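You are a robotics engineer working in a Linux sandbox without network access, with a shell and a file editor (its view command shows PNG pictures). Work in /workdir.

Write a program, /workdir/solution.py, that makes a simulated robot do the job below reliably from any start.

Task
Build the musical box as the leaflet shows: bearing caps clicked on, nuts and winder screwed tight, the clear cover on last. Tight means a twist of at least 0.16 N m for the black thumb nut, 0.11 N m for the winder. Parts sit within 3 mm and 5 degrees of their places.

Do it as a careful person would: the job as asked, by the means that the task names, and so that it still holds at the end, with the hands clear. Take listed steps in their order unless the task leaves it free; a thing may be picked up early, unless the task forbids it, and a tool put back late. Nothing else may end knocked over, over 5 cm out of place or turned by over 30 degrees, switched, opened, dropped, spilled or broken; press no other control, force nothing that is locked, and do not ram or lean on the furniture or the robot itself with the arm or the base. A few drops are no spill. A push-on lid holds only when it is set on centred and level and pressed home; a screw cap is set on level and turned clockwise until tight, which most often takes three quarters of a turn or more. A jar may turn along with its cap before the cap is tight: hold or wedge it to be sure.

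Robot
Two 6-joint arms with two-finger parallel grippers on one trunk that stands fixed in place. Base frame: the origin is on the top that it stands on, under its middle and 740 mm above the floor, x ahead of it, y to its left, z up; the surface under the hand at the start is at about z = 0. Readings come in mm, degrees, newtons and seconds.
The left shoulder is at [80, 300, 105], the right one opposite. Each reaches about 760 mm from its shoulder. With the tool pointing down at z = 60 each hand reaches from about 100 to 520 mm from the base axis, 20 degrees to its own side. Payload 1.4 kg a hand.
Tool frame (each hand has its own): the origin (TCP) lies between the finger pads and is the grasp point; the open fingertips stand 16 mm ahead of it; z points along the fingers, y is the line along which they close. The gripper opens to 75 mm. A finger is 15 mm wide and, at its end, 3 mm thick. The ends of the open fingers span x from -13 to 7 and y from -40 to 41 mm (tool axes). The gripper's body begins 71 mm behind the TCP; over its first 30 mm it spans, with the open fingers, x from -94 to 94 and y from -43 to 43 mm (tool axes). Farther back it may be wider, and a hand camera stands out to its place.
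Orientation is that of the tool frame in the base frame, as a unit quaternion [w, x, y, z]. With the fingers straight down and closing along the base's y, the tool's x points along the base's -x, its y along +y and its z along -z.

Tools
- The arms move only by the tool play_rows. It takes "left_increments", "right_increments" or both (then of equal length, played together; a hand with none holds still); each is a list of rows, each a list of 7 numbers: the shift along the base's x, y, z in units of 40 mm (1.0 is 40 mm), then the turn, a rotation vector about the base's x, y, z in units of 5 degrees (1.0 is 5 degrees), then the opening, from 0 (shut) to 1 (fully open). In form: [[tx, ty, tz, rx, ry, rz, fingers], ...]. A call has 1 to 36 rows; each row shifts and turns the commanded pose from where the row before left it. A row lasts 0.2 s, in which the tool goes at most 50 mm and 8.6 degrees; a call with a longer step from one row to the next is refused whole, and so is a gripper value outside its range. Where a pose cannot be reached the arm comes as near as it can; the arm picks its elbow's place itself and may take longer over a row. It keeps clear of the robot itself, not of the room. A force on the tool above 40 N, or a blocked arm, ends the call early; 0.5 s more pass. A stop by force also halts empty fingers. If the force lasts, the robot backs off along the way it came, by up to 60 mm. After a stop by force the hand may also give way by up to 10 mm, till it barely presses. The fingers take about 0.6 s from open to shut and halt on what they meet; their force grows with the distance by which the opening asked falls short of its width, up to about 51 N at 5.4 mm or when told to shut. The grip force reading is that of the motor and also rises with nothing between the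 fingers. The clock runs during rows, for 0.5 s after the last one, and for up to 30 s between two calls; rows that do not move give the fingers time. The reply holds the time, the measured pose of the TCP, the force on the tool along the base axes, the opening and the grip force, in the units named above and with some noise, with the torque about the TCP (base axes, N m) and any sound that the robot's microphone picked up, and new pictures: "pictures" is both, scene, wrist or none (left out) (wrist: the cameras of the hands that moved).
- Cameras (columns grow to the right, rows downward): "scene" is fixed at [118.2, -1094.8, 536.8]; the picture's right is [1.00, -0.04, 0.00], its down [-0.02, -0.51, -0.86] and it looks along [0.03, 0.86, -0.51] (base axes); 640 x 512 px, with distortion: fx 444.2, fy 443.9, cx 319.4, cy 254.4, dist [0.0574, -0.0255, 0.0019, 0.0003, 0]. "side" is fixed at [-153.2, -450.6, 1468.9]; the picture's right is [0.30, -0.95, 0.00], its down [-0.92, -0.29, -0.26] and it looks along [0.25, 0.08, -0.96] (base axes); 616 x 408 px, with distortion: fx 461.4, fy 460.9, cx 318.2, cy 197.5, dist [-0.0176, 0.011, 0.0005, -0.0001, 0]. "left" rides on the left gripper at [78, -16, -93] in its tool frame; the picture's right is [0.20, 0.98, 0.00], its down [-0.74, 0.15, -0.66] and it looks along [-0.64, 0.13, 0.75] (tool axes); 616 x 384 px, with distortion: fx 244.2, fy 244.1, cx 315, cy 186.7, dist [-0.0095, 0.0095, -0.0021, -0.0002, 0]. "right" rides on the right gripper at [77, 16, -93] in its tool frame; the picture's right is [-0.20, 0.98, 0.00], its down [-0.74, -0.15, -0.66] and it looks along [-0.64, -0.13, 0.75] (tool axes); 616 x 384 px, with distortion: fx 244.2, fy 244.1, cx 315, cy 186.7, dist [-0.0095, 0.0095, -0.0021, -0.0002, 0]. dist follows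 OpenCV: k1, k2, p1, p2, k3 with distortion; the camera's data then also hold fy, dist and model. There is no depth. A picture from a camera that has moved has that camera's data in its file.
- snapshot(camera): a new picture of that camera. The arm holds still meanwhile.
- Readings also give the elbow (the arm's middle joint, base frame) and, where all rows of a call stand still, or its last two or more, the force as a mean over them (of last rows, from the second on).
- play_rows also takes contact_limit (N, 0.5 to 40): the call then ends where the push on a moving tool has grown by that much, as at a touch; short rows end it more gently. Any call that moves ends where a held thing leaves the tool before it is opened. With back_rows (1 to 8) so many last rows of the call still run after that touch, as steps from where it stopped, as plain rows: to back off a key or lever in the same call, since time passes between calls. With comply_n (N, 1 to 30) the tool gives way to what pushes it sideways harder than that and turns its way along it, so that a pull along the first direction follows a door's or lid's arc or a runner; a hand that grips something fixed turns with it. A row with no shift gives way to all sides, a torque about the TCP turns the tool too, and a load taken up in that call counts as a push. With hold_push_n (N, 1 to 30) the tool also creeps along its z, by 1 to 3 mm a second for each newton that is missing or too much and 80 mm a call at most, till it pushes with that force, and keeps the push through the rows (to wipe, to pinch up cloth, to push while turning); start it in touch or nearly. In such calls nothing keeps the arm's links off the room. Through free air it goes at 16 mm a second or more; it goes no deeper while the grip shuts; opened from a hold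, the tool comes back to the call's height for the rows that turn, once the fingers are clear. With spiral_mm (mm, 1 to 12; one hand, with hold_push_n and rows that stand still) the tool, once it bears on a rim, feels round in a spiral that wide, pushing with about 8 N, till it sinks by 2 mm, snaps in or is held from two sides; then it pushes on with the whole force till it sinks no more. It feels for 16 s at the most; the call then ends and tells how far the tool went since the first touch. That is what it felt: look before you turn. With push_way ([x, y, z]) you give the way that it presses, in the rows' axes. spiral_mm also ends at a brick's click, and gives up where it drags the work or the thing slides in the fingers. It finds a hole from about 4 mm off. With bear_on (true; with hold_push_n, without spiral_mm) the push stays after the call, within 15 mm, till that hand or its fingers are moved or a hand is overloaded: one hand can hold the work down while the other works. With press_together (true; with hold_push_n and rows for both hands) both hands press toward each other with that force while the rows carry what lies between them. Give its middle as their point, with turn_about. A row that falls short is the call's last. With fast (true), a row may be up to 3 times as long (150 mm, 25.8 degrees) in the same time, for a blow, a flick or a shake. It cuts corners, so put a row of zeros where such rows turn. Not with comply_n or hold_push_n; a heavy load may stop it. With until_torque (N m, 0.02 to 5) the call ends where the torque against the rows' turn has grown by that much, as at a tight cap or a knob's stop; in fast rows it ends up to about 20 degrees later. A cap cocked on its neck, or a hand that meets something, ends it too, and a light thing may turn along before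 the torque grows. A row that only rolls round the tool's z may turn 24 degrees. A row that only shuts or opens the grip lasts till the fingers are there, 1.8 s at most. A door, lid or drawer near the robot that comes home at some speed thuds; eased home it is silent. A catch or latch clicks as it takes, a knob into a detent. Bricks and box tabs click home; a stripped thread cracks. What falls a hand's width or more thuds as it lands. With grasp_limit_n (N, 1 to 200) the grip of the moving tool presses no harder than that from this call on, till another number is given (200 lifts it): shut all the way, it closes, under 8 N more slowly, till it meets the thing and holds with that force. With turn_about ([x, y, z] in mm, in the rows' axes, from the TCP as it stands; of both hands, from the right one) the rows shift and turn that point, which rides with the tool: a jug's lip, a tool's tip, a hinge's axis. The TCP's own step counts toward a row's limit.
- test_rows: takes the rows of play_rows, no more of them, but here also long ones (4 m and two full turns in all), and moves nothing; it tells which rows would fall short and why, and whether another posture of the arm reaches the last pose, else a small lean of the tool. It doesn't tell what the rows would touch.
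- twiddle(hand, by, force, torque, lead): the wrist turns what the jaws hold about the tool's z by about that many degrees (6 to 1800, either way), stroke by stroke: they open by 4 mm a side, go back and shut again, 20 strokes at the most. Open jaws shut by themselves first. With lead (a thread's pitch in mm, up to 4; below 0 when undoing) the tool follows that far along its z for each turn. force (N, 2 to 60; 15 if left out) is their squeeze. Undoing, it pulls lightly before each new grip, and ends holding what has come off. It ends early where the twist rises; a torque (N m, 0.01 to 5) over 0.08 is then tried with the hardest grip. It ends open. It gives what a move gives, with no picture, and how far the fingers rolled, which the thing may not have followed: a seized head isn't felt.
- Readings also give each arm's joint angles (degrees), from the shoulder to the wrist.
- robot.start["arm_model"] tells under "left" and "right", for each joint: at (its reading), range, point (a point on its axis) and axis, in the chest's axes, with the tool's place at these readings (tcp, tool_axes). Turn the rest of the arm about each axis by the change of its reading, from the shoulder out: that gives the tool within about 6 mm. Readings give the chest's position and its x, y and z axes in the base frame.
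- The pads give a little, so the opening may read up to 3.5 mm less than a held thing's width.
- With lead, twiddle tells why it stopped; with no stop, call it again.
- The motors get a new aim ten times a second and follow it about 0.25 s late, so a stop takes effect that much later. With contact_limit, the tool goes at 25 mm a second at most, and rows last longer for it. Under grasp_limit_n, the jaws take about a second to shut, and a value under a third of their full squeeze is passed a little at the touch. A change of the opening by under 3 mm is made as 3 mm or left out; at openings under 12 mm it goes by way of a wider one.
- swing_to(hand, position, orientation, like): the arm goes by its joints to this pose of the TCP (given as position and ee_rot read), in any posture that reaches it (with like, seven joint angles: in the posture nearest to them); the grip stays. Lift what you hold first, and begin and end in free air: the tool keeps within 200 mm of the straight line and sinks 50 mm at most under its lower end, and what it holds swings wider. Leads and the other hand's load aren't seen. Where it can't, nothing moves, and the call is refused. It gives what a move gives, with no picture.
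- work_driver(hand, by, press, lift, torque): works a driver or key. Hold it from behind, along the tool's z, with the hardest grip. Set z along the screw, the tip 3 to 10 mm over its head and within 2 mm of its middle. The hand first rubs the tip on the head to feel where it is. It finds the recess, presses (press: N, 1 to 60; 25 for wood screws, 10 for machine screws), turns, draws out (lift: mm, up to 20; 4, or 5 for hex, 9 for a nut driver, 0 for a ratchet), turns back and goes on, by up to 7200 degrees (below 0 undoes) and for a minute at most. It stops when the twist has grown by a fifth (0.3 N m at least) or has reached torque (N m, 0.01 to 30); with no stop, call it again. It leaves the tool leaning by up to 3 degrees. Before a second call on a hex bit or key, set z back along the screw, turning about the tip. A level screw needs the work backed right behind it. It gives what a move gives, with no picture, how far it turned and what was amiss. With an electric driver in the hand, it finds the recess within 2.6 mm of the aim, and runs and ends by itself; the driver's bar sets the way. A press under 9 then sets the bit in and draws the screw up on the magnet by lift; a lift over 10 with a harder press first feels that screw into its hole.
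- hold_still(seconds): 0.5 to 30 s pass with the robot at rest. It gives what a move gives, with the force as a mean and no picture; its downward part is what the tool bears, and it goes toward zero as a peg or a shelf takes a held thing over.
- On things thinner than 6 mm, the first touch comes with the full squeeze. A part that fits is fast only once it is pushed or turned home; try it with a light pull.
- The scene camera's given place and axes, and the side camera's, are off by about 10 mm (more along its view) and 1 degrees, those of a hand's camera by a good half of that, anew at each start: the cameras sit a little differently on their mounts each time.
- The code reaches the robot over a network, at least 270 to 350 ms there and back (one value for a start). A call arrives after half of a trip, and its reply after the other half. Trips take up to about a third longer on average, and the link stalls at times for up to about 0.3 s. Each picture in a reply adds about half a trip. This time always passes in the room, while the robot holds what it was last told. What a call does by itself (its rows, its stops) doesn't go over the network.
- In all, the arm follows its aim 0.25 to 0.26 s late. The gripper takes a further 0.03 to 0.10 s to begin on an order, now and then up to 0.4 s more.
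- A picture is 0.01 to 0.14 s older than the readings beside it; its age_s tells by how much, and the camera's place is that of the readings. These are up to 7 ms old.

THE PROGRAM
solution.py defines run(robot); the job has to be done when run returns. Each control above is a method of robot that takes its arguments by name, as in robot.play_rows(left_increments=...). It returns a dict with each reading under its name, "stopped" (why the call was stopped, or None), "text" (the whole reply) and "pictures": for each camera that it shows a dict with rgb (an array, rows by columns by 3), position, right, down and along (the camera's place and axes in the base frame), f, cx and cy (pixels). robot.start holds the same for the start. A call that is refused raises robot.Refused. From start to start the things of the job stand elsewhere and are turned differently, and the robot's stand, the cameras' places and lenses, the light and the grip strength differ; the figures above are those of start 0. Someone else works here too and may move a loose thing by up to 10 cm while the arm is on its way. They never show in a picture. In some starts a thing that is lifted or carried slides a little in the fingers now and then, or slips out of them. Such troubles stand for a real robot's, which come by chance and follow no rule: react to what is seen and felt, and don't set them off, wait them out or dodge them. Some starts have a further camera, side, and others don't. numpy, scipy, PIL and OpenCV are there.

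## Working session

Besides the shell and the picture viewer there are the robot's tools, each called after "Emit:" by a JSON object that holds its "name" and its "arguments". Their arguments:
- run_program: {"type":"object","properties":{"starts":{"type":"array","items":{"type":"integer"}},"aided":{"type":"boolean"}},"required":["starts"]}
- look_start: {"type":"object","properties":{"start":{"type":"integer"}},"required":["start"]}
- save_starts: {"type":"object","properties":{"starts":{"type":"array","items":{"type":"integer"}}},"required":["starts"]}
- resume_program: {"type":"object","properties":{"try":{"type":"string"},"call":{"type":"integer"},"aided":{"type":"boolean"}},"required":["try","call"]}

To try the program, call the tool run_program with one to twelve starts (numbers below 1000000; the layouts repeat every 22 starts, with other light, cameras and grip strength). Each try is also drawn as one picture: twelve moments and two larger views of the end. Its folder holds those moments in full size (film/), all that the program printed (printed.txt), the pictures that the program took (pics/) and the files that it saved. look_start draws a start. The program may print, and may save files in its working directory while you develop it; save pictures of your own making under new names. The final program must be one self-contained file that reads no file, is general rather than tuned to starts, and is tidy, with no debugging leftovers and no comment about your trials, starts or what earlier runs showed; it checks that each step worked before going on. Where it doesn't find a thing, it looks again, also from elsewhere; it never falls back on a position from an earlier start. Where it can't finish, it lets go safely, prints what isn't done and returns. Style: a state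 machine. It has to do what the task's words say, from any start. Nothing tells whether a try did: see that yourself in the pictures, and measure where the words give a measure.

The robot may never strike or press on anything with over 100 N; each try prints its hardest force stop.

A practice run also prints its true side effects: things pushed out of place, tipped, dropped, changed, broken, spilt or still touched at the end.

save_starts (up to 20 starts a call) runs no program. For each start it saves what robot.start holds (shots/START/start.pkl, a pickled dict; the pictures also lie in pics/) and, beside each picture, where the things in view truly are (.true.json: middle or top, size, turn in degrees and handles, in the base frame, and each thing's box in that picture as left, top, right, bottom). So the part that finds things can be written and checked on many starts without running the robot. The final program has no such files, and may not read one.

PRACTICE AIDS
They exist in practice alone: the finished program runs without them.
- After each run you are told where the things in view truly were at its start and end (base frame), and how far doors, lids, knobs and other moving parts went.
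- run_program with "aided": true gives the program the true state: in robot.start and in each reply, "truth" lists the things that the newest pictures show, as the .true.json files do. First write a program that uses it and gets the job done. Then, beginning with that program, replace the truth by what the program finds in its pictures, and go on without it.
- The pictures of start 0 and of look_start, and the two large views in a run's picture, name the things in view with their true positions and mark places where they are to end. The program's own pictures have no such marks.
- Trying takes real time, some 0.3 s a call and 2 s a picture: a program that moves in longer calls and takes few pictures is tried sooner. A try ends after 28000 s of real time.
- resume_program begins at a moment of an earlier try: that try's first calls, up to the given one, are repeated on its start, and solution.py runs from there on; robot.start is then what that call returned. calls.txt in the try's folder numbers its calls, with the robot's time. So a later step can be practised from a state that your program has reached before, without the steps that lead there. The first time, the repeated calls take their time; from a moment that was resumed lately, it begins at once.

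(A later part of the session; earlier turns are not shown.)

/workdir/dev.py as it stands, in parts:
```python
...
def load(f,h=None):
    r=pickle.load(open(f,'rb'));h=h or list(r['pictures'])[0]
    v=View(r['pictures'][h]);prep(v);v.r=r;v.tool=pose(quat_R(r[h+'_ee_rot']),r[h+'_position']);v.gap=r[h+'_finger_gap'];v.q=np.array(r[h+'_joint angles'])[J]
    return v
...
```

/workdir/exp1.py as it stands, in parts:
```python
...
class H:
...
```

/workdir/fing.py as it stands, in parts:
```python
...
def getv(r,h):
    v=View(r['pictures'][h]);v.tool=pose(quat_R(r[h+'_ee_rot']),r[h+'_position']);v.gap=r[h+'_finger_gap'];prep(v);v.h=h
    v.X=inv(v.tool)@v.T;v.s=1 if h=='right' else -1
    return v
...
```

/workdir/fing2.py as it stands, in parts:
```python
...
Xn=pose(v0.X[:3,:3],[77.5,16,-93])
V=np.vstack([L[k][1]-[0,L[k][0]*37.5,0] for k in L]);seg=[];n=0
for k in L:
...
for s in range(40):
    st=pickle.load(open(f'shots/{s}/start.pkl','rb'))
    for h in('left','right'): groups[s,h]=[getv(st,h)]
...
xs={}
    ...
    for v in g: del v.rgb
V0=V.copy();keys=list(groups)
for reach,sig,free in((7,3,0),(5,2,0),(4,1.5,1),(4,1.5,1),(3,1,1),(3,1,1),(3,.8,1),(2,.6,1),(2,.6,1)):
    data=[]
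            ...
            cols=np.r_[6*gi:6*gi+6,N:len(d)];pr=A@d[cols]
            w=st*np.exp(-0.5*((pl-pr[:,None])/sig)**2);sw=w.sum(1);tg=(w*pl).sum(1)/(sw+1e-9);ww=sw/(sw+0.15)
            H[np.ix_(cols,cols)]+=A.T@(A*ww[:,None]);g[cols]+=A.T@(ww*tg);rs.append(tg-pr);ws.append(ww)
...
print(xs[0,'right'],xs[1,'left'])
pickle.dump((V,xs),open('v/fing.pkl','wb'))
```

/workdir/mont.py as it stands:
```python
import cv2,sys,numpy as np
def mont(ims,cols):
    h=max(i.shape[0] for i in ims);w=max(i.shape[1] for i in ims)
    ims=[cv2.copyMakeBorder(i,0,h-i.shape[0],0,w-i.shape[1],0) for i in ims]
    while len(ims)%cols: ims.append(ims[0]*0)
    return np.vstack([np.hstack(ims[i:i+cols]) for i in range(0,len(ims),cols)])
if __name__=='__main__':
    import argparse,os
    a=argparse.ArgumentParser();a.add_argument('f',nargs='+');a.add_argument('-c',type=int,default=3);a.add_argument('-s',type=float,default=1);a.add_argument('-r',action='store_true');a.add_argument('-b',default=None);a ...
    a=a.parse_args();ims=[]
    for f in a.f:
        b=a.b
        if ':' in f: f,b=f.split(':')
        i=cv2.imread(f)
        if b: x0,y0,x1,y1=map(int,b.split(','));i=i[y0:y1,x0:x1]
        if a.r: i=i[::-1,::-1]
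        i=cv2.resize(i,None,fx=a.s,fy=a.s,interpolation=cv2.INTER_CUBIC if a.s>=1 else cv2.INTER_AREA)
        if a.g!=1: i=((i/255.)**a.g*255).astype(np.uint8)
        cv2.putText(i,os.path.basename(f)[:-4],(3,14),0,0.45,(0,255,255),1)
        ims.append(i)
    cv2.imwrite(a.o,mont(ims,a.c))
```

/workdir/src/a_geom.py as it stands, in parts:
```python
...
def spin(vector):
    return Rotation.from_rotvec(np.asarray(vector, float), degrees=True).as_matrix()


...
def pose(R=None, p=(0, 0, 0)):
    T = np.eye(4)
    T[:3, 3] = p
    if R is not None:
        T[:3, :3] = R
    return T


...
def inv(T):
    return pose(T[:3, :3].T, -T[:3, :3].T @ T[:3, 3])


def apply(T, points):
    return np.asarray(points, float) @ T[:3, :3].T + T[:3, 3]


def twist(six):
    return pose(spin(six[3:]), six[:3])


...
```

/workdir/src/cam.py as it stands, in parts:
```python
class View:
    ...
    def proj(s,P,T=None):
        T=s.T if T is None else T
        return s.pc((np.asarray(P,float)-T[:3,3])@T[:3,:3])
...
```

```bash
cd /workdir; cat > fing3.py <<'E'
src=open('fing2.py').read()
exec(src.split("V=np.vstack([L")[0])
import glob
_,xs0=pickle.load(open('v/fing.pkl','rb'))
# vertices: (x, outward y, z); A: y>0
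names=['t1','t2','t3','f2','f3','n1','o1','o2','o3']
base=dict(t1=(7,0,16),t2=(7,2,16),t3=(-3,0,16),f2=(-18,0,-1),f3=(-47,0,-34),n1=(7,0,-56),o1=(7,6,-15),o2=(7,21,-50),o3=(7,24,-61))
V=np.array([np.array(base[k])*[1,s,1] for s in(1,-1) for k in names],float)
I=lambda k,s:names.index(k)+(0 if s>0 else 9)
seg=[]
for s,p in((1,'A'),(-1,'B')):
    seg+=[(I(a,s),I(b,s),s,p+k) for a,b,k in(('t1','t2','tip'),('t1','t3','far'),('t3','f2','far'),('f2','f3','far'),('t1','n1','near'),('t2','o1','out'),('o1','o2','out'),('o2','o3','out'))]
def samples(V,v,X):
    W=[];S=[];D=[]
    for a,b,s,k in seg:
        yc=16+v.dy
        if k=='Afar' and v.gap/2<yc+6: continue
        if k=='Bfar' and v.gap<20: continue
        if k.endswith('near') and v.gap<8: continue
        if k=='Bnear' or (k=='Anear' and v.gap/2>yc-2): continue
        m=max(3,int(np.linalg.norm(V[a]-V[b])/1.5))
        for i in range(m):
            t=(i+.8)/(m+.6);w=np.zeros(len(V));w[a]=1-t;w[b]=t;W.append(w);S.append(s);D.append(V[b]-V[a])
    W=np.array(W);P=W@V+np.outer(S,[0,v.gap/2,0]);D=np.array(D);D/=np.linalg.norm(D,axis=1)[:,None]
    return W,P,D
def cam(v,x,P):
    P=(P+x[:3]+np.cross(np.radians(x[3:]),P))*[1,v.s,1]
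    return v.proj(P,v.Xg)
groups={};xs={}
for s in (0,1,2,10,14,21):
    for h in('left','right'):
        g=[getv(pickle.load(open(f'shots/{s}/start.pkl','rb')),h)]+[getv(pickle.load(open(f,'rb')),h) for f in sorted(glob.glob(f'runs/008_start{s}/{h}_gap*.pkl'))]
        groups[s,h]=g;xs[s,h]=xs0[s,h]+[1.5,0,0,0,0,0]
for s in range(40):
    for h in('left','right'):
        if (s,h) not in groups: groups[s,h]=[getv(pickle.load(open(f'shots/{s}/start.pkl','rb')),h)];xs[s,h]=xs0[s,h]+[1.5,0,0,0,0,0]
for k,g in groups.items():
    for v in g:
        v.Xg=pose(g[0].X[:3,:3],[77.5,16*v.s,-93]);v.dy=-xs[k][1]
        if len(g)==1: del v.rgb
print([v.gap for v in groups[0,'left']])
body=src.split("V0=V.copy()")[1].split("fr={}")[0]
body=body.replace("(7,3,0),(5,2,0),","(7,3,0),(6,3,1),(5,2,1),(5,2,1),").replace("[4,.4]","[6,.4]").replace("ww=sw/(sw+0.15)","ww=sw/(sw+0.15)*(1 if len(groups[keys[gi]])>1 else .15)").replace("1/5**2","1/2**2")
exec("V0=V.copy()"+body)
for h in('left','right'):
    X=np.array([xs[s,h] for s in range(40)]);print(h,X.mean(0),X.std(0))
for i,k in enumerate(names): print(k,V[i],V[i+9])
pickle.dump((V,xs),open('v/fing3.pkl','wb'))
T=[]
for v in groups[1,'left'][::1]+groups[2,'right'][:1]:
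    x=xs[(1,'left') if v.h=='left' else (2,'right')];W,P,D=samples(V,v,None);uv=cam(v,x,P);im=cv2.resize(v.rgb[:,:,::-1],None,fx=5,fy=5,interpolation=cv2.INTER_CUBIC)
    for u in (uv+.5)*5-.5: cv2.circle(im,(int(u[0]),int(u[1])),1,(0,0,255),-1)
    T.append(im[600:1000,950:2150])
cv2.imwrite('v/a.png',mont([T[i] for i in(0,2,4)],1))
E
time python fing3.py
```

```text
[-0.76 -7.65  1.42]
[74.9, 45.0, 25.9, 11.2, 0.0]
rms 1.44 frac 0.39
rms 0.90 frac 0.41
rms 0.73 frac 0.40
rms 0.72 frac 0.40
rms 0.64 frac 0.39
rms 0.64 frac 0.39
rms 0.55 frac 0.38
rms 0.54 frac 0.38
rms 0.48 frac 0.37
rms 0.38 frac 0.35
rms 0.37 frac 0.35
left [-0.84  0.64  0.17 -0.09  0.03  0.04] [6.68 3.74 6.15 0.27 0.25 0.26]
right [ 0.79 -0.64 -0.91  0.05 -0.03 -0.  ] [4.88 4.04 5.61 0.25 0.23 0.16]
t1 [ 7.91 -0.91 12.71] [ 6.71 -0.11 14.95]
t2 [ 7.89  2.1  13.97] [ 7.57 -2.61 14.28]
t3 [-4.07 -0.26 15.03] [-4.44 -0.38 15.06]
f2 [-17.36  -0.15   0.57] [-17.51  -0.42   0.73]
f3 [-47.5    1.96 -33.43] [-48.06  -2.46 -32.89]
n1 [  6.53   3.23 -55.79] [  7.   0. -56.]
o1 [  7.64   6.87 -12.49] [  7.68  -7.11 -12.63]
o2 [  7.33  24.59 -54.27] [  6.89 -23.28 -49.77]
o3 [  8.43  23.97 -60.77] [  5.17 -25.01 -60.53]
real	0m9.295s
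user	0m7.314s
sys	0m1.598s
```

View /workdir/v/a.png

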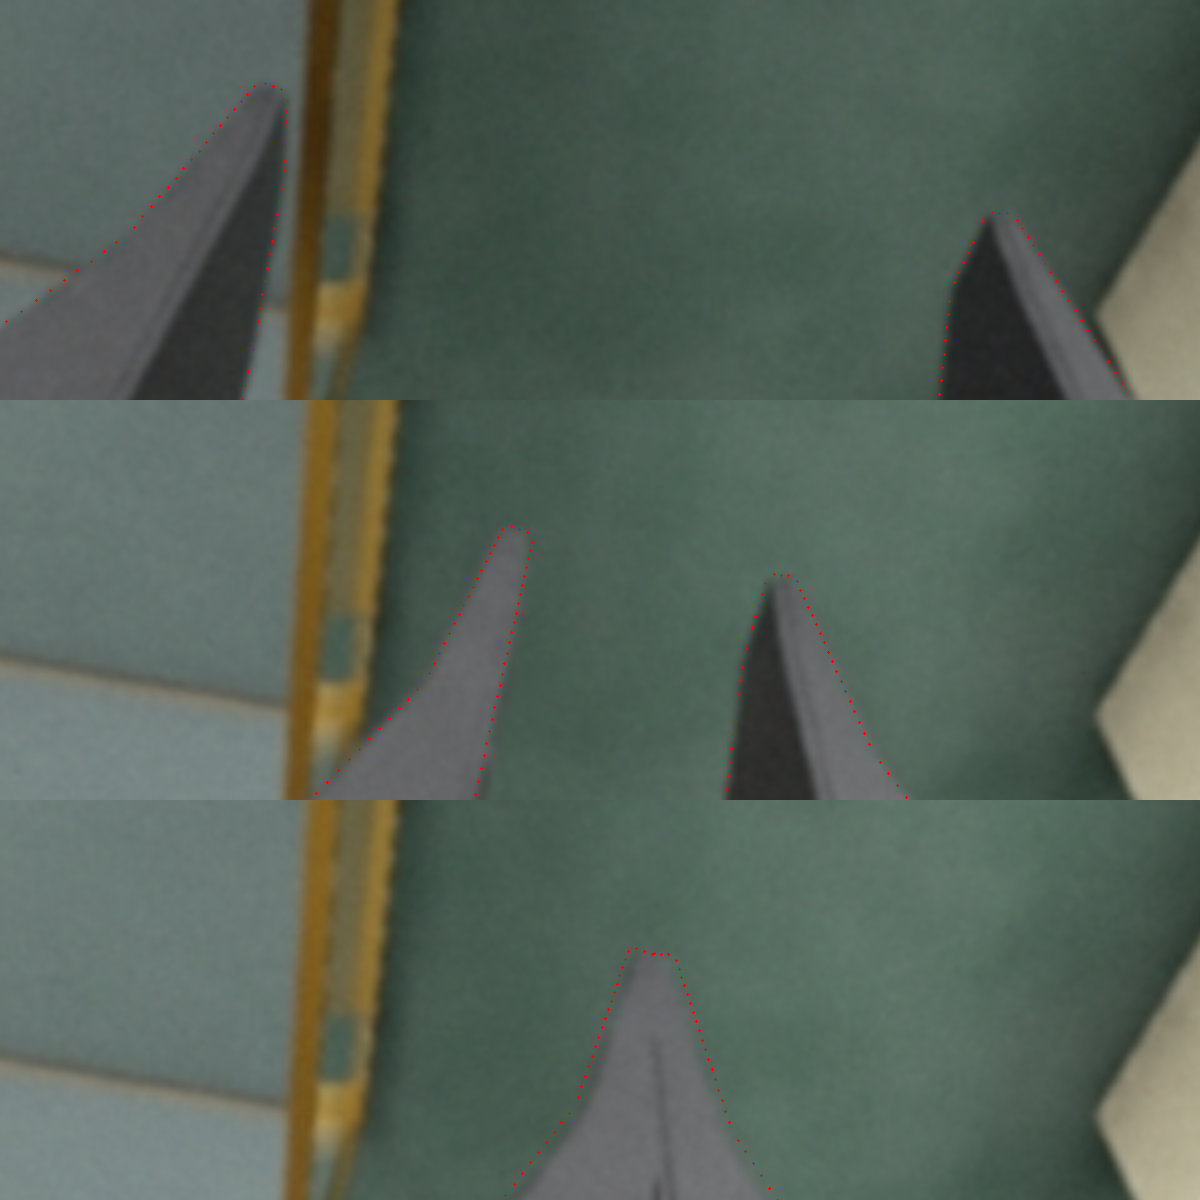

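```bash
cd /workdir; python - <<'E'
s=open('fing3.py').read()
s=s.replace("_gap*.pkl'))]","_gap*.pkl'))[:3]]")
s=s.replace('exec("V0=V.copy()"+body)','''Sy=np.c_[np.eye(27),-np.diag([1,-1,1]*9)]
body=body.replace("        d=np.linalg.solve(H,g)","        H[N:,N:]+=Sy.T@Sy*100;g[N:]-=100*Sy.T@Sy@V.ravel();d=np.linalg.solve(H,g)")
exec("V0=V.copy()"+body)''').replace("in(0,2,4)","in(0,3,4)")
open('fing3.py','w').write(s)
E
python fing3.py
```

```text
[-0.76 -7.65  1.42]
[74.9, 45.0, 25.9, 11.2]
rms 1.43 frac 0.37
rms 0.79 frac 0.38
rms 0.58 frac 0.38
rms 0.51 frac 0.38
rms 0.43 frac 0.38
rms 0.44 frac 0.38
rms 0.39 frac 0.37
rms 0.38 frac 0.37
rms 0.36 frac 0.37
rms 0.32 frac 0.36
rms 0.32 frac 0.36
left [-1.06  0.45  1.15 -0.02  0.04  0.01] [6.69 3.76 6.15 0.26 0.24 0.26]
right [ 0.57 -0.84  0.08  0.09 -0.03 -0.02] [4.89 4.06 5.61 0.24 0.2  0.15]
t1 [ 7.45 -0.7  12.5 ] [ 7.48  0.71 12.57]
t2 [ 7.55  2.47 13.94] [ 7.58 -2.52 13.96]
t3 [-4.08  0.05 14.15] [-4.07 -0.13 14.14]
f2 [-16.94   0.06  -0.03] [-16.93  -0.15  -0.04]
f3 [-47.29   2.15 -33.61] [-47.29  -2.21 -33.61]
n1 [  7.02   3.32 -55.81] [  7.02  -3.32 -55.81]
o1 [  7.59   7.16 -13.24] [  7.62  -7.16 -13.22]
o2 [  7.4   22.89 -50.63] [  7.37 -22.81 -50.57]
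o3 [  4.24  25.1  -53.63] [  4.12 -24.92 -53.61]
```

```bash
cd /workdir
cat > m2.py <<'E'
import pickle,glob,sys,cv2,numpy as np
from mont import mont
ims=[]
for f in sys.argv[3:]:
    r=pickle.load(open(f,'rb'));p=list(r['pictures'].values())[0];i=cv2.resize(p['rgb'][:,:,::-1],None,fx=float(sys.argv[2]),fy=float(sys.argv[2]),interpolation=cv2.INTER_AREA)
    cv2.putText(i,f[9:-4],(3,12),0,0.4,(0,255,255),1);ims.append(i)
cv2.imwrite('v/a.png',mont(ims,int(sys.argv[1])))
print({k:v for k,v in p.items() if k!='rgb'},r['right_ee_rot'],r['right_position'])
E
python m2.py 3 1 runs/008_start{1,2,3,4,9,10,13,20,21}/right_survey0[48].pkl >/dev/null;  python m2.py 3 1 runs/008_start9/right_survey0{4,5,6,7,8}.pkl runs/008_start{1,2,10}/right_survey08.pkl runs/008_start{13,20}/right_survey04.pkl runs/008_start{14,21}/right_survey10.pkl
```

```text
{'position': array([128.5, -64.1, 221.3]), 'right': array([-0.8531,  0.5218,  0.0104]), 'down': array([0.3751, 0.5993, 0.7072]), 'along': array([ 0.3628,  0.6071, -0.707 ]), 'f': 244.2, 'cx': 315.0, 'cy': 186.7, 'fy': 244.1, 'dist': array([-0.0095,  0.0095, -0.0021, -0.0002,  0.    ]), 'model': 'radial', 'age_s': 0.03} [0.029, -0.575, 0.818, 0.018] [172.4, 8.5, 134.0]
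```

View /workdir/v/a.png

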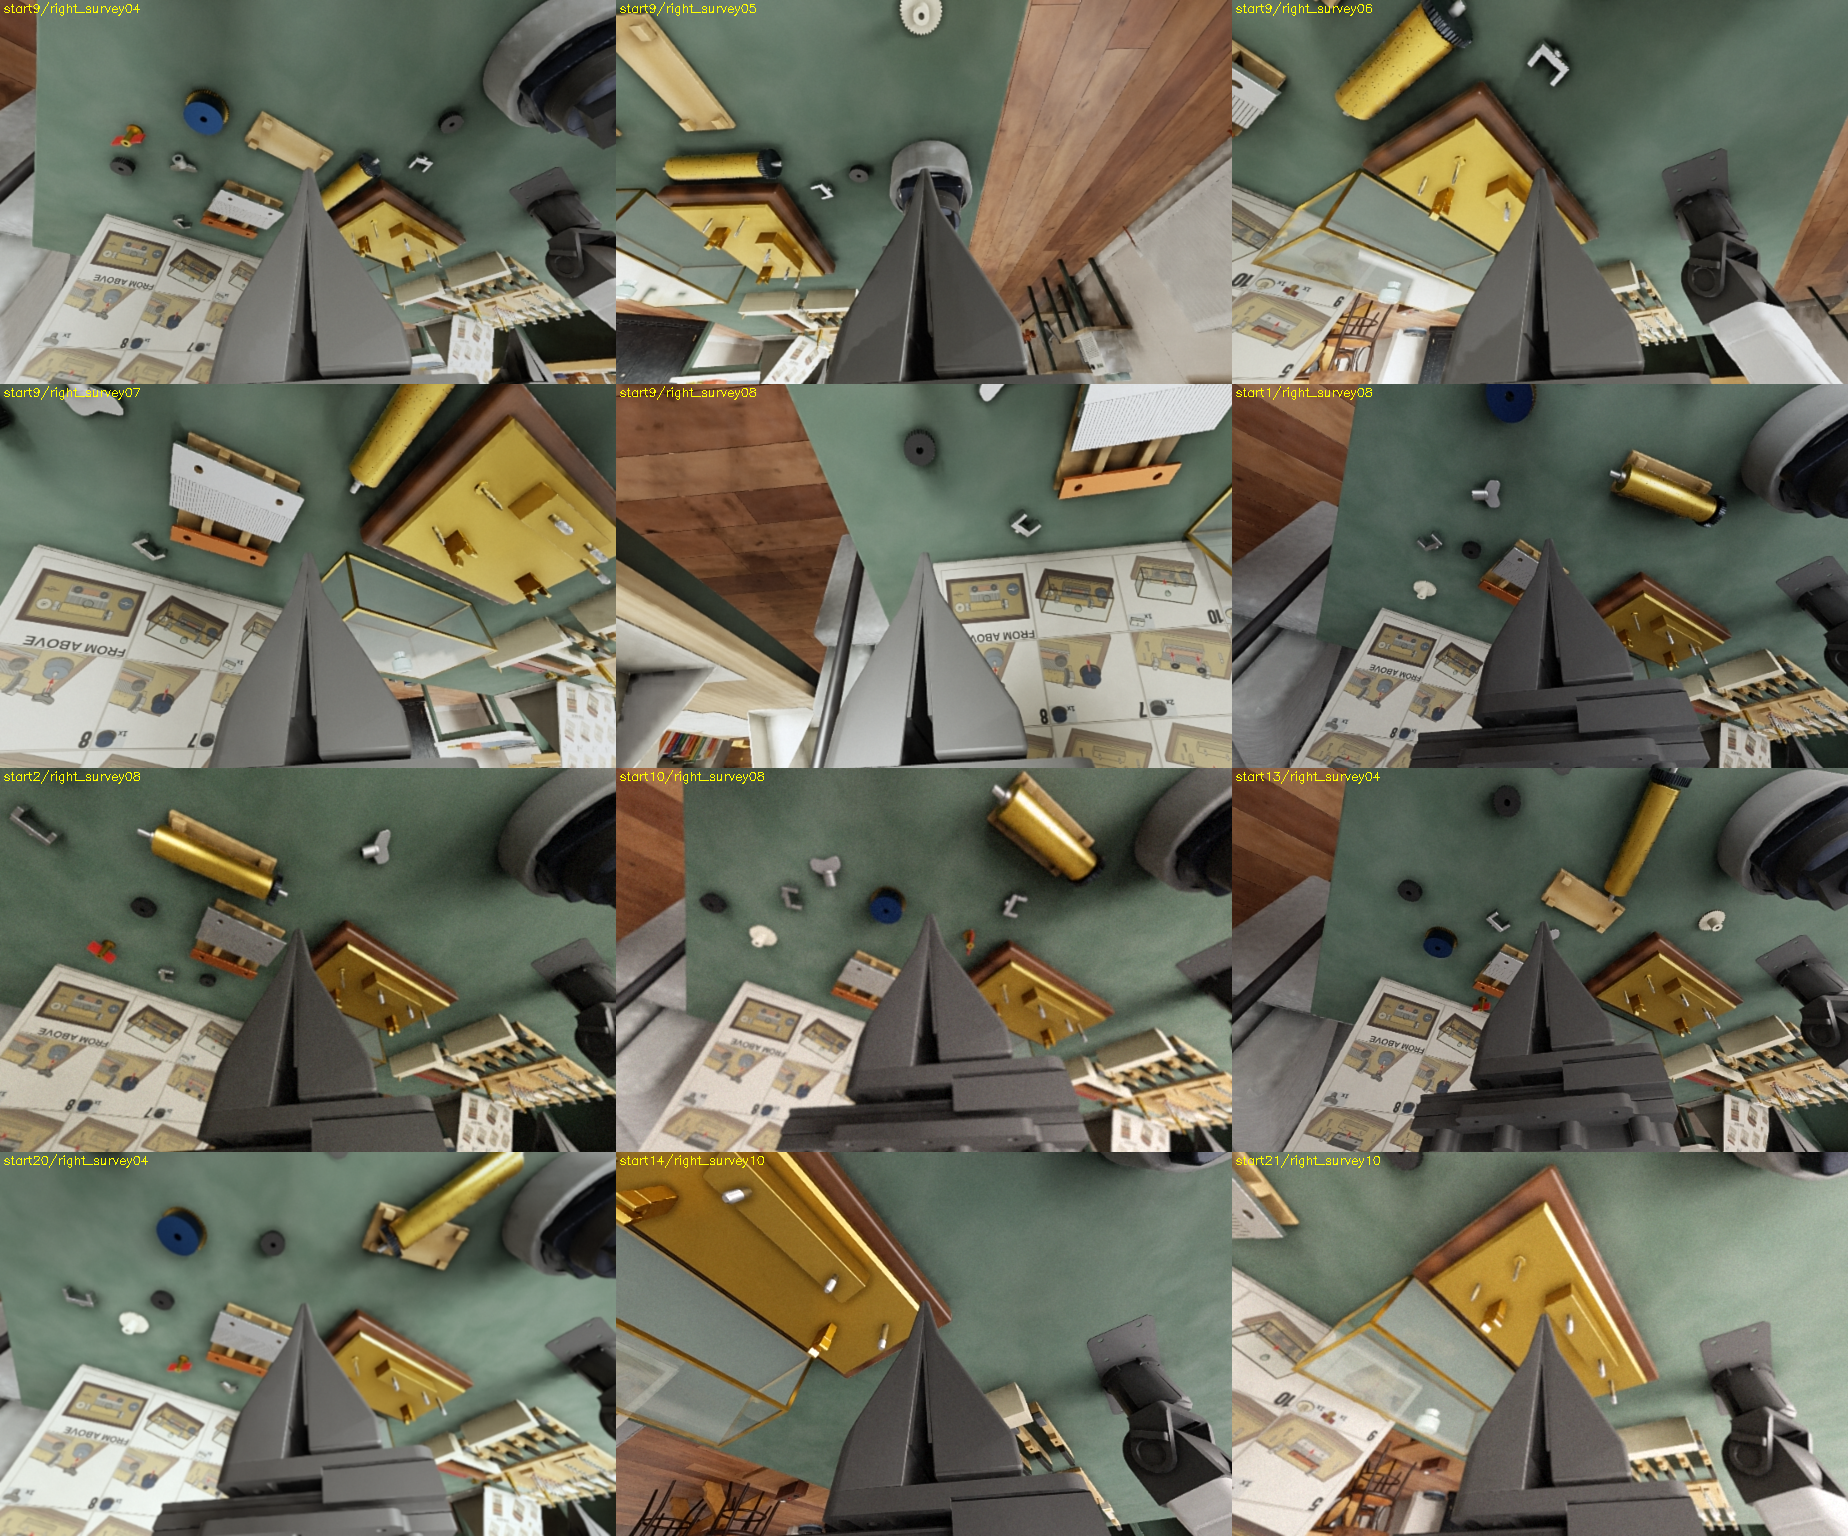

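```bash
cd /workdir; cat > src/b_shape.py <<'E'


# ---------------------------------------------------------------- solid models

def box(x0, x1, y0, y1, z0, z1):
    return np.array([[x, y, z] for x in (x0, x1) for y in (y0, y1) for z in (z0, z1)], float)


def slab(half_x, half_y, z0, z1):
    return box(-half_x, half_x, -half_y, half_y, z0, z1)


def lathe(profile, x=0.0, y=0.0):
    """Corners of a convex body turned about z; profile holds (radius, z) pairs."""
    a = np.arange(24) * math.pi / 12
    return np.vstack([np.c_[x + 1.004 * r * np.cos(a), y + 1.004 * r * np.sin(a), 0 * a + z] for r, z in profile])


def rod(radius, z0, z1, x=0.0, y=0.0):
    return lathe([(radius, z0), (radius, z1)], x, y)


def prism(outline, y0, y1):
    """Corners of an outline in the x-z plane, drawn out along y."""
    return np.array([[x, y, z] for x, z in outline for y in (y0, y1)], float)


class Shape:
    """A union of convex solids, each with a colour, and points strewn along its edges.

    holes are (x, y, z, radius) of round openings in faces that look up."""

    def __init__(self, solids, holes=(), step=1.5):
        self.solids = [np.asarray(corners, float) for _, corners in solids]
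        self.colours = [colour for colour, _ in solids]
        planes, self.first, edges = [], [], []
        for k, v in enumerate(self.solids):
            hull = ConvexHull(v)
            eq = hull.equations
            self.first.append(len(planes))
            planes += list(eq[np.unique(np.round(eq, 4) + 0.0, axis=0, return_index=True)[1]])
            for i, (corners, neighbours) in enumerate(zip(hull.simplices, hull.neighbors)):
                for c, j in enumerate(neighbours):
                    cos = eq[i, :3] @ eq[j, :3]
                    if j > i and cos < 0.99999:
                        edges.append((v[corners[c - 1]], v[corners[c - 2]], eq[i, :3], eq[j, :3], cos < 0.93, k))
        for k, (x, y, z, radius) in enumerate(holes):
            v = lathe([(radius, z)], x, y)[::2]
            edges += [(v[i - 1], v[i], Z, Z, True, len(solids) + k) for i in range(len(v))]
        rows = []
        for a, b, n1, n2, crease, k in edges:
            length = np.linalg.norm(b - a)
            count = max(1, round(length / max(step, length / 30)))
            weight = min(1.0, length / count / step)
            rows += [np.r_[a + (b - a) * (i + 0.5) / count, (b - a) / length, n1, n2, crease, weight, k] for i in range(count)]
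        rows = np.array(rows)
        self.points, self.tangents, self.normals = rows[:, 0:3], rows[:, 3:6], (rows[:, 6:9], rows[:, 9:12])
        self.crease, self.weights, self.owner = rows[:, 12] > 0, rows[:, 13], rows[:, 14].astype(int)
        self.colours = np.array(self.colours + [""] * len(holes))
        self.planes = np.array(planes, np.float32)
        self.corners = np.vstack(self.solids)
        self.centre = (self.corners.min(0) + self.corners.max(0)) / 2
        self.radius = float(np.linalg.norm(self.corners - self.centre, axis=1).max())

    def distance(self, points):
        """A lower bound of each point's distance from the shape, negative inside it."""
        d = np.float32(points) @ self.planes[:, :3].T + self.planes[:, 3]
        return np.maximum.reduceat(d, self.first, axis=1).min(1)

    def hides(self, points, eye, slack):
        """Which of the points the shape, shrunk by slack, hides from the eye."""
        at_point = np.float32(points) @ self.planes[:, :3].T + (self.planes[:, 3] + np.float32(slack))
        change = at_point - (self.planes[:, :3] @ np.float32(eye) + self.planes[:, 3] + np.float32(slack))
        change[np.abs(change) < 1e-6] = 1e-6
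        t = at_point / change
        enter = np.maximum.reduceat(np.where(change > 0, t, 0), self.first, axis=1)
        leave = np.minimum.reduceat(np.where(change > 0, 1, t), self.first, axis=1)
        return (np.maximum(enter, 0) < np.minimum(leave, 1)).any(1)

    def edges_from(self, eye):
        """The edge points that face the eye, and which of them lie on a solid's outline."""
        front = [((eye - self.points) * n).sum(1) > 0 for n in self.normals]
        outline = front[0] != front[1]
        index = np.nonzero(outline | (front[0] & self.crease))[0]
        return index, outline[index]
E
cat > src/d_vision.py <<'E'


# ---------------------------------------------------------------- pictures

COLOURS = ["thing", "brass", "walnut", "blue", "red", "copper", "pine", "paper"]


def ramp(value, low, high):
    return np.clip((value - low) / (high - low), 0, 1)


class Picture:
    """One picture of a hand's camera, with its edge and colour maps."""

    def __init__(self, data, arm):
        self.arm, self.joints, self.gap, self.load = arm, arm.joints, arm.gap, arm.load
        self.rgb = np.asarray(data["rgb"])
        self.height, self.width = self.rgb.shape[:2]
        self.K = np.array([[data["f"], 0, data["cx"]], [0, data.get("fy", data["f"]), data["cy"]], [0, 0, 1]], float)
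        self.dist = np.array(data.get("dist", np.zeros(5)), float)
        smooth = cv2.GaussianBlur(np.float32(self.rgb / 255) ** 0.75 * 255, (0, 0), 0.7)
        self.gx = cv2.Scharr(smooth, cv2.CV_32F, 1, 0) / 32
        self.gy = cv2.Scharr(smooth, cv2.CV_32F, 0, 1) / 32
        self.grain = 0.5 + 2.0 * float(np.percentile(np.linalg.norm(self.gx[::4, ::4], axis=2), 30))
        self.colour = self.colour_maps()
        self.pyramid = None

    def colour_maps(self):
        """How much each pixel looks like each material; the green table sets the white balance."""
        log = np.log(cv2.GaussianBlur(np.float32(self.rgb), (0, 0), 1.0) + 8)
        red, blue = log[..., 0] - log[..., 1], log[..., 2] - log[..., 1]
        green = (red < -0.09) & (red > -0.4) & (blue < 0) & (blue > -0.3) & (log[..., 1] > 3.7)
        r0, b0, l0 = (np.median(v[green]) for v in (red, blue, log[..., 1])) if green.mean() > 0.02 else (-0.2, -0.11, 4.7)
        red, blue, self.light = red - r0, blue - b0, log[..., 1] - l0
        self.red, self.blue = red, blue
        warm = ramp(red, 0.12, 0.22)
        maps = {"thing": np.maximum(ramp(red / -r0, 0.35, 0.7), ramp(np.abs(blue), 0.15, 0.25)),
                "brass": warm * ramp(-blue - 1.2 * (red - 0.2), 0.08, 0.22),
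                "walnut": ramp(red, 0.35, 0.5) * ramp(blue + 0.5 * red, -0.05, 0.08),
                "blue": ramp(blue, 0.25, 0.4),
                "red": ramp(red + blue, 0.55, 0.75) * ramp(red, 0.7, 0.9),
                "copper": ramp(red, 0.5, 0.62) * ramp(-blue, 0.1, 0.22),
                "pine": warm * ramp(-blue, 0.03, 0.1) * ramp(blue, -0.5, -0.35) * ramp(-red, -0.55, -0.45),
                "paper": ramp(red / -r0, 0.5, 0.8) * ramp(self.light, 0.15, 0.35)}
        return np.stack([maps[name] for name in COLOURS], -1).astype(np.float32)

    def maps(self, level):
        """Edges by their direction (8 channels) and the colours, blurred over 2 ** level pixels."""
        if self.pyramid is None:
            xx, yy, xy = (self.gx ** 2).sum(2), (self.gy ** 2).sum(2), (self.gx * self.gy).sum(2)
            total = xx + yy + 1e-6
            strength = total / (total + (3 * self.grain) ** 2)
            c, s = (xx - yy) / total, 2 * xy / total
            edges = np.stack([strength * np.maximum(0, c * math.cos(a) + s * math.sin(a)) ** 3
                              for a in np.arange(8) * math.pi / 4], -1).astype(np.float32)
            edges = cv2.GaussianBlur(edges - cv2.blur(edges, (21, 21)), (0, 0), 0.8)
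            self.pyramid = [np.concatenate([edges, self.colour], -1)]
        while len(self.pyramid) <= level:
            self.pyramid.append(cv2.pyrDown(self.pyramid[-1]))
        return self.pyramid[level]

    def pixels(self, points):
        """Where points in the camera's frame show."""
        depth = np.maximum(points[..., 2], 1.0)
        x, y = np.clip(points[..., 0] / depth, -2, 2), np.clip(points[..., 1] / depth, -2, 2)
        k1, k2, p1, p2, k3 = self.dist
        r = x * x + y * y
        gain = 1 + r * (k1 + r * (k2 + r * k3))
        return np.stack([self.K[0, 0] * (x * gain + 2 * p1 * x * y + p2 * (r + 2 * x * x)) + self.K[0, 2],
                         self.K[1, 1] * (y * gain + p1 * (r + 2 * y * y) + 2 * p2 * x * y) + self.K[1, 2]], -1)

    def rays(self, uv):
        flat_rays = cv2.undistortPoints(np.asarray(uv, float).reshape(-1, 1, 2), self.K, self.dist).reshape(-1, 2)
        return np.c_[flat_rays, np.ones(len(flat_rays))]

    def inside(self, uv, border=4):
        return (uv.min(-1) > border) & (uv[..., 0] < self.width - 1 - border) & (uv[..., 1] < self.height - 1 - border)

    def edges_near(self, uv, normals, reach):
        """Places (pixels along the normals) and strengths of the edges near some points."""
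        t = np.arange(-reach - 2, reach + 2.01)
        at = np.float32(uv[:, None] + t[None, :, None] * normals[:, None])
        gx, gy = (cv2.remap(g, at[..., 0], at[..., 1], cv2.INTER_LINEAR) for g in (self.gx, self.gy))
        nx, ny = normals[:, 0, None, None], normals[:, 1, None, None]
        g = np.linalg.norm(gx * nx + gy * ny, axis=2)
        across = np.linalg.norm(gy * nx - gx * ny, axis=2)[:, 1:-1]
        a, b, c = g[:, :-2], g[:, 1:-1], g[:, 2:]
        peak = (b > a) & (b >= c) & (b > self.grain) & (across < 0.7 * b + 0.5 * self.grain)
        place = t[1:-1] + 0.5 * (a - c) / np.minimum(a - 2 * b + c, -1e-6)
        strength = b * b / (b * b + (2.5 * self.grain) ** 2) * np.minimum(b / 8, 1) ** 0.5
        return np.where(peak, place, 0), np.where(peak, strength, 0)


class Outline:
    """The edge points of a shape that a picture shows, with the shape at T in the camera's frame.

    others are the (shape, pose in the camera's frame) pairs that may stand in the way."""

    def __init__(self, picture, shape, T, others, most=2000):
        index, outer = shape.edges_from(inv(T)[:3, 3])
        whole = shape.weights[index].sum()
        skip = 1 + len(index) // most
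        index, outer = index[::skip], outer[::skip]
        P = apply(T, shape.points[index])
        keep = (P[:, 2] > 15) & picture.inside(picture.pixels(P))
        for blocker, place, slack in [(shape, T, 0.2)] + [(s, p, -1.0) for s, p in others]:
            centre = apply(place, blocker.centre)
            along = P @ centre / (P * P).sum(1)
            near = keep & (np.linalg.norm(P * np.clip(along, 0, 1)[:, None] - centre, axis=1) < blocker.radius + 2)
            if near.any():
                back = inv(place)
                keep[near] = ~blocker.hides(apply(back, P[near]), back[:3, 3], slack)
        self.index, self.outer, P = index[keep], outer[keep], P[keep]
        self.points, self.colours = shape.points[self.index], shape.colours[shape.owner[self.index]]
        self.uv = picture.pixels(P)
        self.slope = np.stack([(picture.pixels(P + 0.01 * axis) - self.uv) / 0.01 for axis in T[:3, :3].T], -1)
        tangent = np.einsum("nij,nj->ni", self.slope, shape.tangents[self.index])
        scale = np.linalg.norm(tangent, axis=1) + 1e-9
        self.normals = tangent[:, ::-1] * (-1, 1) / scale[:, None]
        outward = np.einsum("nij,nj->ni", self.slope, shape.normals[0][self.index] + shape.normals[1][self.index])
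        self.normals *= np.where((outward * self.normals).sum(1) < 0, -1, 1)[:, None]
        self.weights = shape.weights[self.index] * np.minimum(1, scale / 1.5) * np.where(self.outer, 1, 0.6)
        self.share = skip * shape.weights[self.index].sum() / max(whole, 1e-9)

    def jacobian(self):
        """Pixels that each point moves along its normal for a twist of the shape."""
        g = np.einsum("ni,nij->nj", self.normals, self.slope)
        return np.c_[g, np.cross(self.points, g) * math.pi / 180]


def search(picture, shape, T, spread, others):
    """The twist within spread (a covariance) at which the shape's edges and colours fit best."""
    random = np.random.default_rng(0)
    best, cloud, stiffness = np.zeros(6), spread, np.linalg.inv(spread + 1e-4 * np.eye(6))
    for _ in range(9):
        seen = Outline(picture, shape, T @ twist(best), others, 400)
        if len(seen.index) < 8:
            break
        A = seen.jacobian()
        wobble = math.sqrt(np.mean(((A @ cloud) * A).sum(1)))
        if wobble < 0.9:
            break
        level = int(np.clip(math.log2(wobble / 1.6), 0, 4))
        values, vectors = np.linalg.eigh(cloud)
        tries = best + random.standard_normal((500, 6)) * np.sqrt(np.maximum(values, 0)) @ vectors.T
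        P = np.einsum("kij,nj->kni", T[:3, :3] @ spin(tries[:, 3:]), seen.points) + apply(T, tries[:, :3])[:, None]
        uv = picture.pixels(P) / 2 ** level
        maps = picture.maps(level)

        def read(at, channel):
            at = np.rint(at).astype(int)
            return maps[np.clip(at[..., 1], 0, len(maps) - 1), np.clip(at[..., 0], 0, maps.shape[1] - 1), channel]

        direction = np.rint(np.arctan2(seen.normals[:, 1], seen.normals[:, 0]) / (math.pi / 8)).astype(int) % 8
        channel = np.array([8 + COLOURS.index(c) if c else 0 for c in seen.colours])
        reach = seen.normals * (1.5 if level else 2.0)
        contrast = (read(uv - reach, channel) - read(uv + reach, channel)) * (seen.outer & (channel > 0))
        score = (read(uv, direction) * 1.5 ** level + 0.6 * contrast) @ seen.weights / seen.weights.sum()
        score -= 0.003 * ((tries @ stiffness) * tries).sum(1)
        top = tries[np.argsort(-score)[:30]]
        rank = 1 / np.arange(2, 32)
        best = rank @ top / rank.sum()
        cloud = 0.8 * np.cov(top.T) + 0.15 * cloud
    return best


class Fit:
    """A shape's pose settled on a picture's edges, beginning at T @ twist(begin).

    spread is the covariance about T that was known before."""

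    def __init__(self, picture, shape, T, spread, others, begin=np.zeros(6)):
        stiffness = np.linalg.inv(spread + 1e-4 * np.eye(6))
        self.move, self.support, self.contrast, self.share = np.array(begin, float), 0.0, 0.0, 0.0
        self.information, self.pull = np.zeros((6, 6)), np.zeros(6)
        for reach, blur in ((4, 1.8), (3, 1.1), (2, 0.7)):
            self.T = T @ twist(self.move)
            seen = Outline(picture, shape, self.T, others)
            if len(seen.index) < 8:
                return
            A = np.c_[seen.jacobian(), seen.outer]
            places, strengths = picture.edges_near(seen.uv, seen.normals, reach)
            step = np.zeros(7)
            for _ in range(4):
                vote = strengths * np.exp(-0.5 * ((places - (A @ step)[:, None]) / blur) ** 2)
                votes = vote.sum(1)
                found = votes / (votes + 0.15)
                weighted = A.T * (seen.weights * found / (0.5 + blur * blur))
                H, g = weighted @ A, weighted @ ((vote * places).sum(1) / (votes + 1e-9))
                H[6, 6] += 1 / 0.25 ** 2
                prior = np.zeros((7, 7))
                prior[:6, :6] = stiffness
                step = np.linalg.solve(H + prior, g - np.r_[stiffness @ self.move, 0])
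            self.information = H[:6, :6] - np.outer(H[:6, 6], H[6, :6]) / H[6, 6]
            self.pull = g[:6] - H[:6, 6] * g[6] / H[6, 6] + self.information @ self.move
            self.move = self.move + step[:6]
        self.T, self.share = T @ twist(self.move), seen.share
        self.support = float(seen.weights @ found / seen.weights.sum())
        self.surprise = math.sqrt(self.move @ stiffness @ self.move)
        tinted = seen.outer & (seen.colours != "")
        if tinted.any():
            channel = [COLOURS.index(c) for c in seen.colours[tinted]]
            inner, outer = (np.rint(seen.uv[tinted] + s * seen.normals[tinted]).astype(int) for s in (-2, 3))
            difference = picture.colour[inner[:, 1], inner[:, 0], channel] - picture.colour[outer[:, 1], outer[:, 0], channel]
            self.contrast = float(np.average(difference, weights=seen.weights[tinted] + 1e-9))
E
python - <<'E'
import pickle,numpy as np
print(pickle.load(open('/workdir/v/Ts1.pkl','rb'))[1])
from scipy.spatial.transform import Rotation
import glob
for s in(1,2):
  o=[]
  for f in sorted(glob.glob(f'/workdir/runs/008_start{s}/right_*.pkl')):
    r=pickle.load(open(f,'rb'));p=r['pictures']['right'];w,x,y,z=r['right_ee_rot'];R=Rotation.from_quat([x,y,z,w]).as_matrix()
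    o.append(np.r_[R.T@(p['position']-r['right_position']),Rotation.from_matrix(R.T@np.array([p['right'],p['down'],p['along']]).T).as_rotvec(degrees=True)])
  print(np.mean(o,0).round(2),np.std(o,0).round(2))
E
```

```text
{'ph': 20.39, 'pc': 2, 'px': 60.12, 'py': 114.38, 'pz': 32.01, 'cw': 1.5, 'ch': 1.5, 'bx0': -47.06, 'bx1': -21.32, 'by0': -54.7, 'by1': 44.64, 'bz': 50.23, 'sx': -35.09, 'sy0': -37.02, 'sy1': 26.85, 'sr': 2.51, 'sz': 71.41, 'ax': -24.27, 'ay': 85.76, 'az': 69.71, 'ar': 1.35, 'kx': -21.14, 'ky': -91.76, 'kz': 61.28, 'kr': 1.5, 'fr': 4.98, 'fz': 34, 'wx': 21.93, 'wy': -92.03, 'wz': 53.16, 'wr': 1.5, 'qx': 22.67, 'qy0': -67.42, 'qy1': 61.3, 'qw': 8.46, 'qt': 3.94, 'qz': 53.41, 'qz2': 62.08, 'qi': 3.55, 'qi2': 6.93, 'qz3': 58.17}
[ 77.4   16.01 -92.89 -29.52 -36.25  96.74] [0.33 0.22 0.19 0.05 0.06 0.05]
[ 77.71  15.89 -92.7  -29.5  -36.22  96.74] [0.44 0.45 0.24 0.05 0.06 0.05]
```

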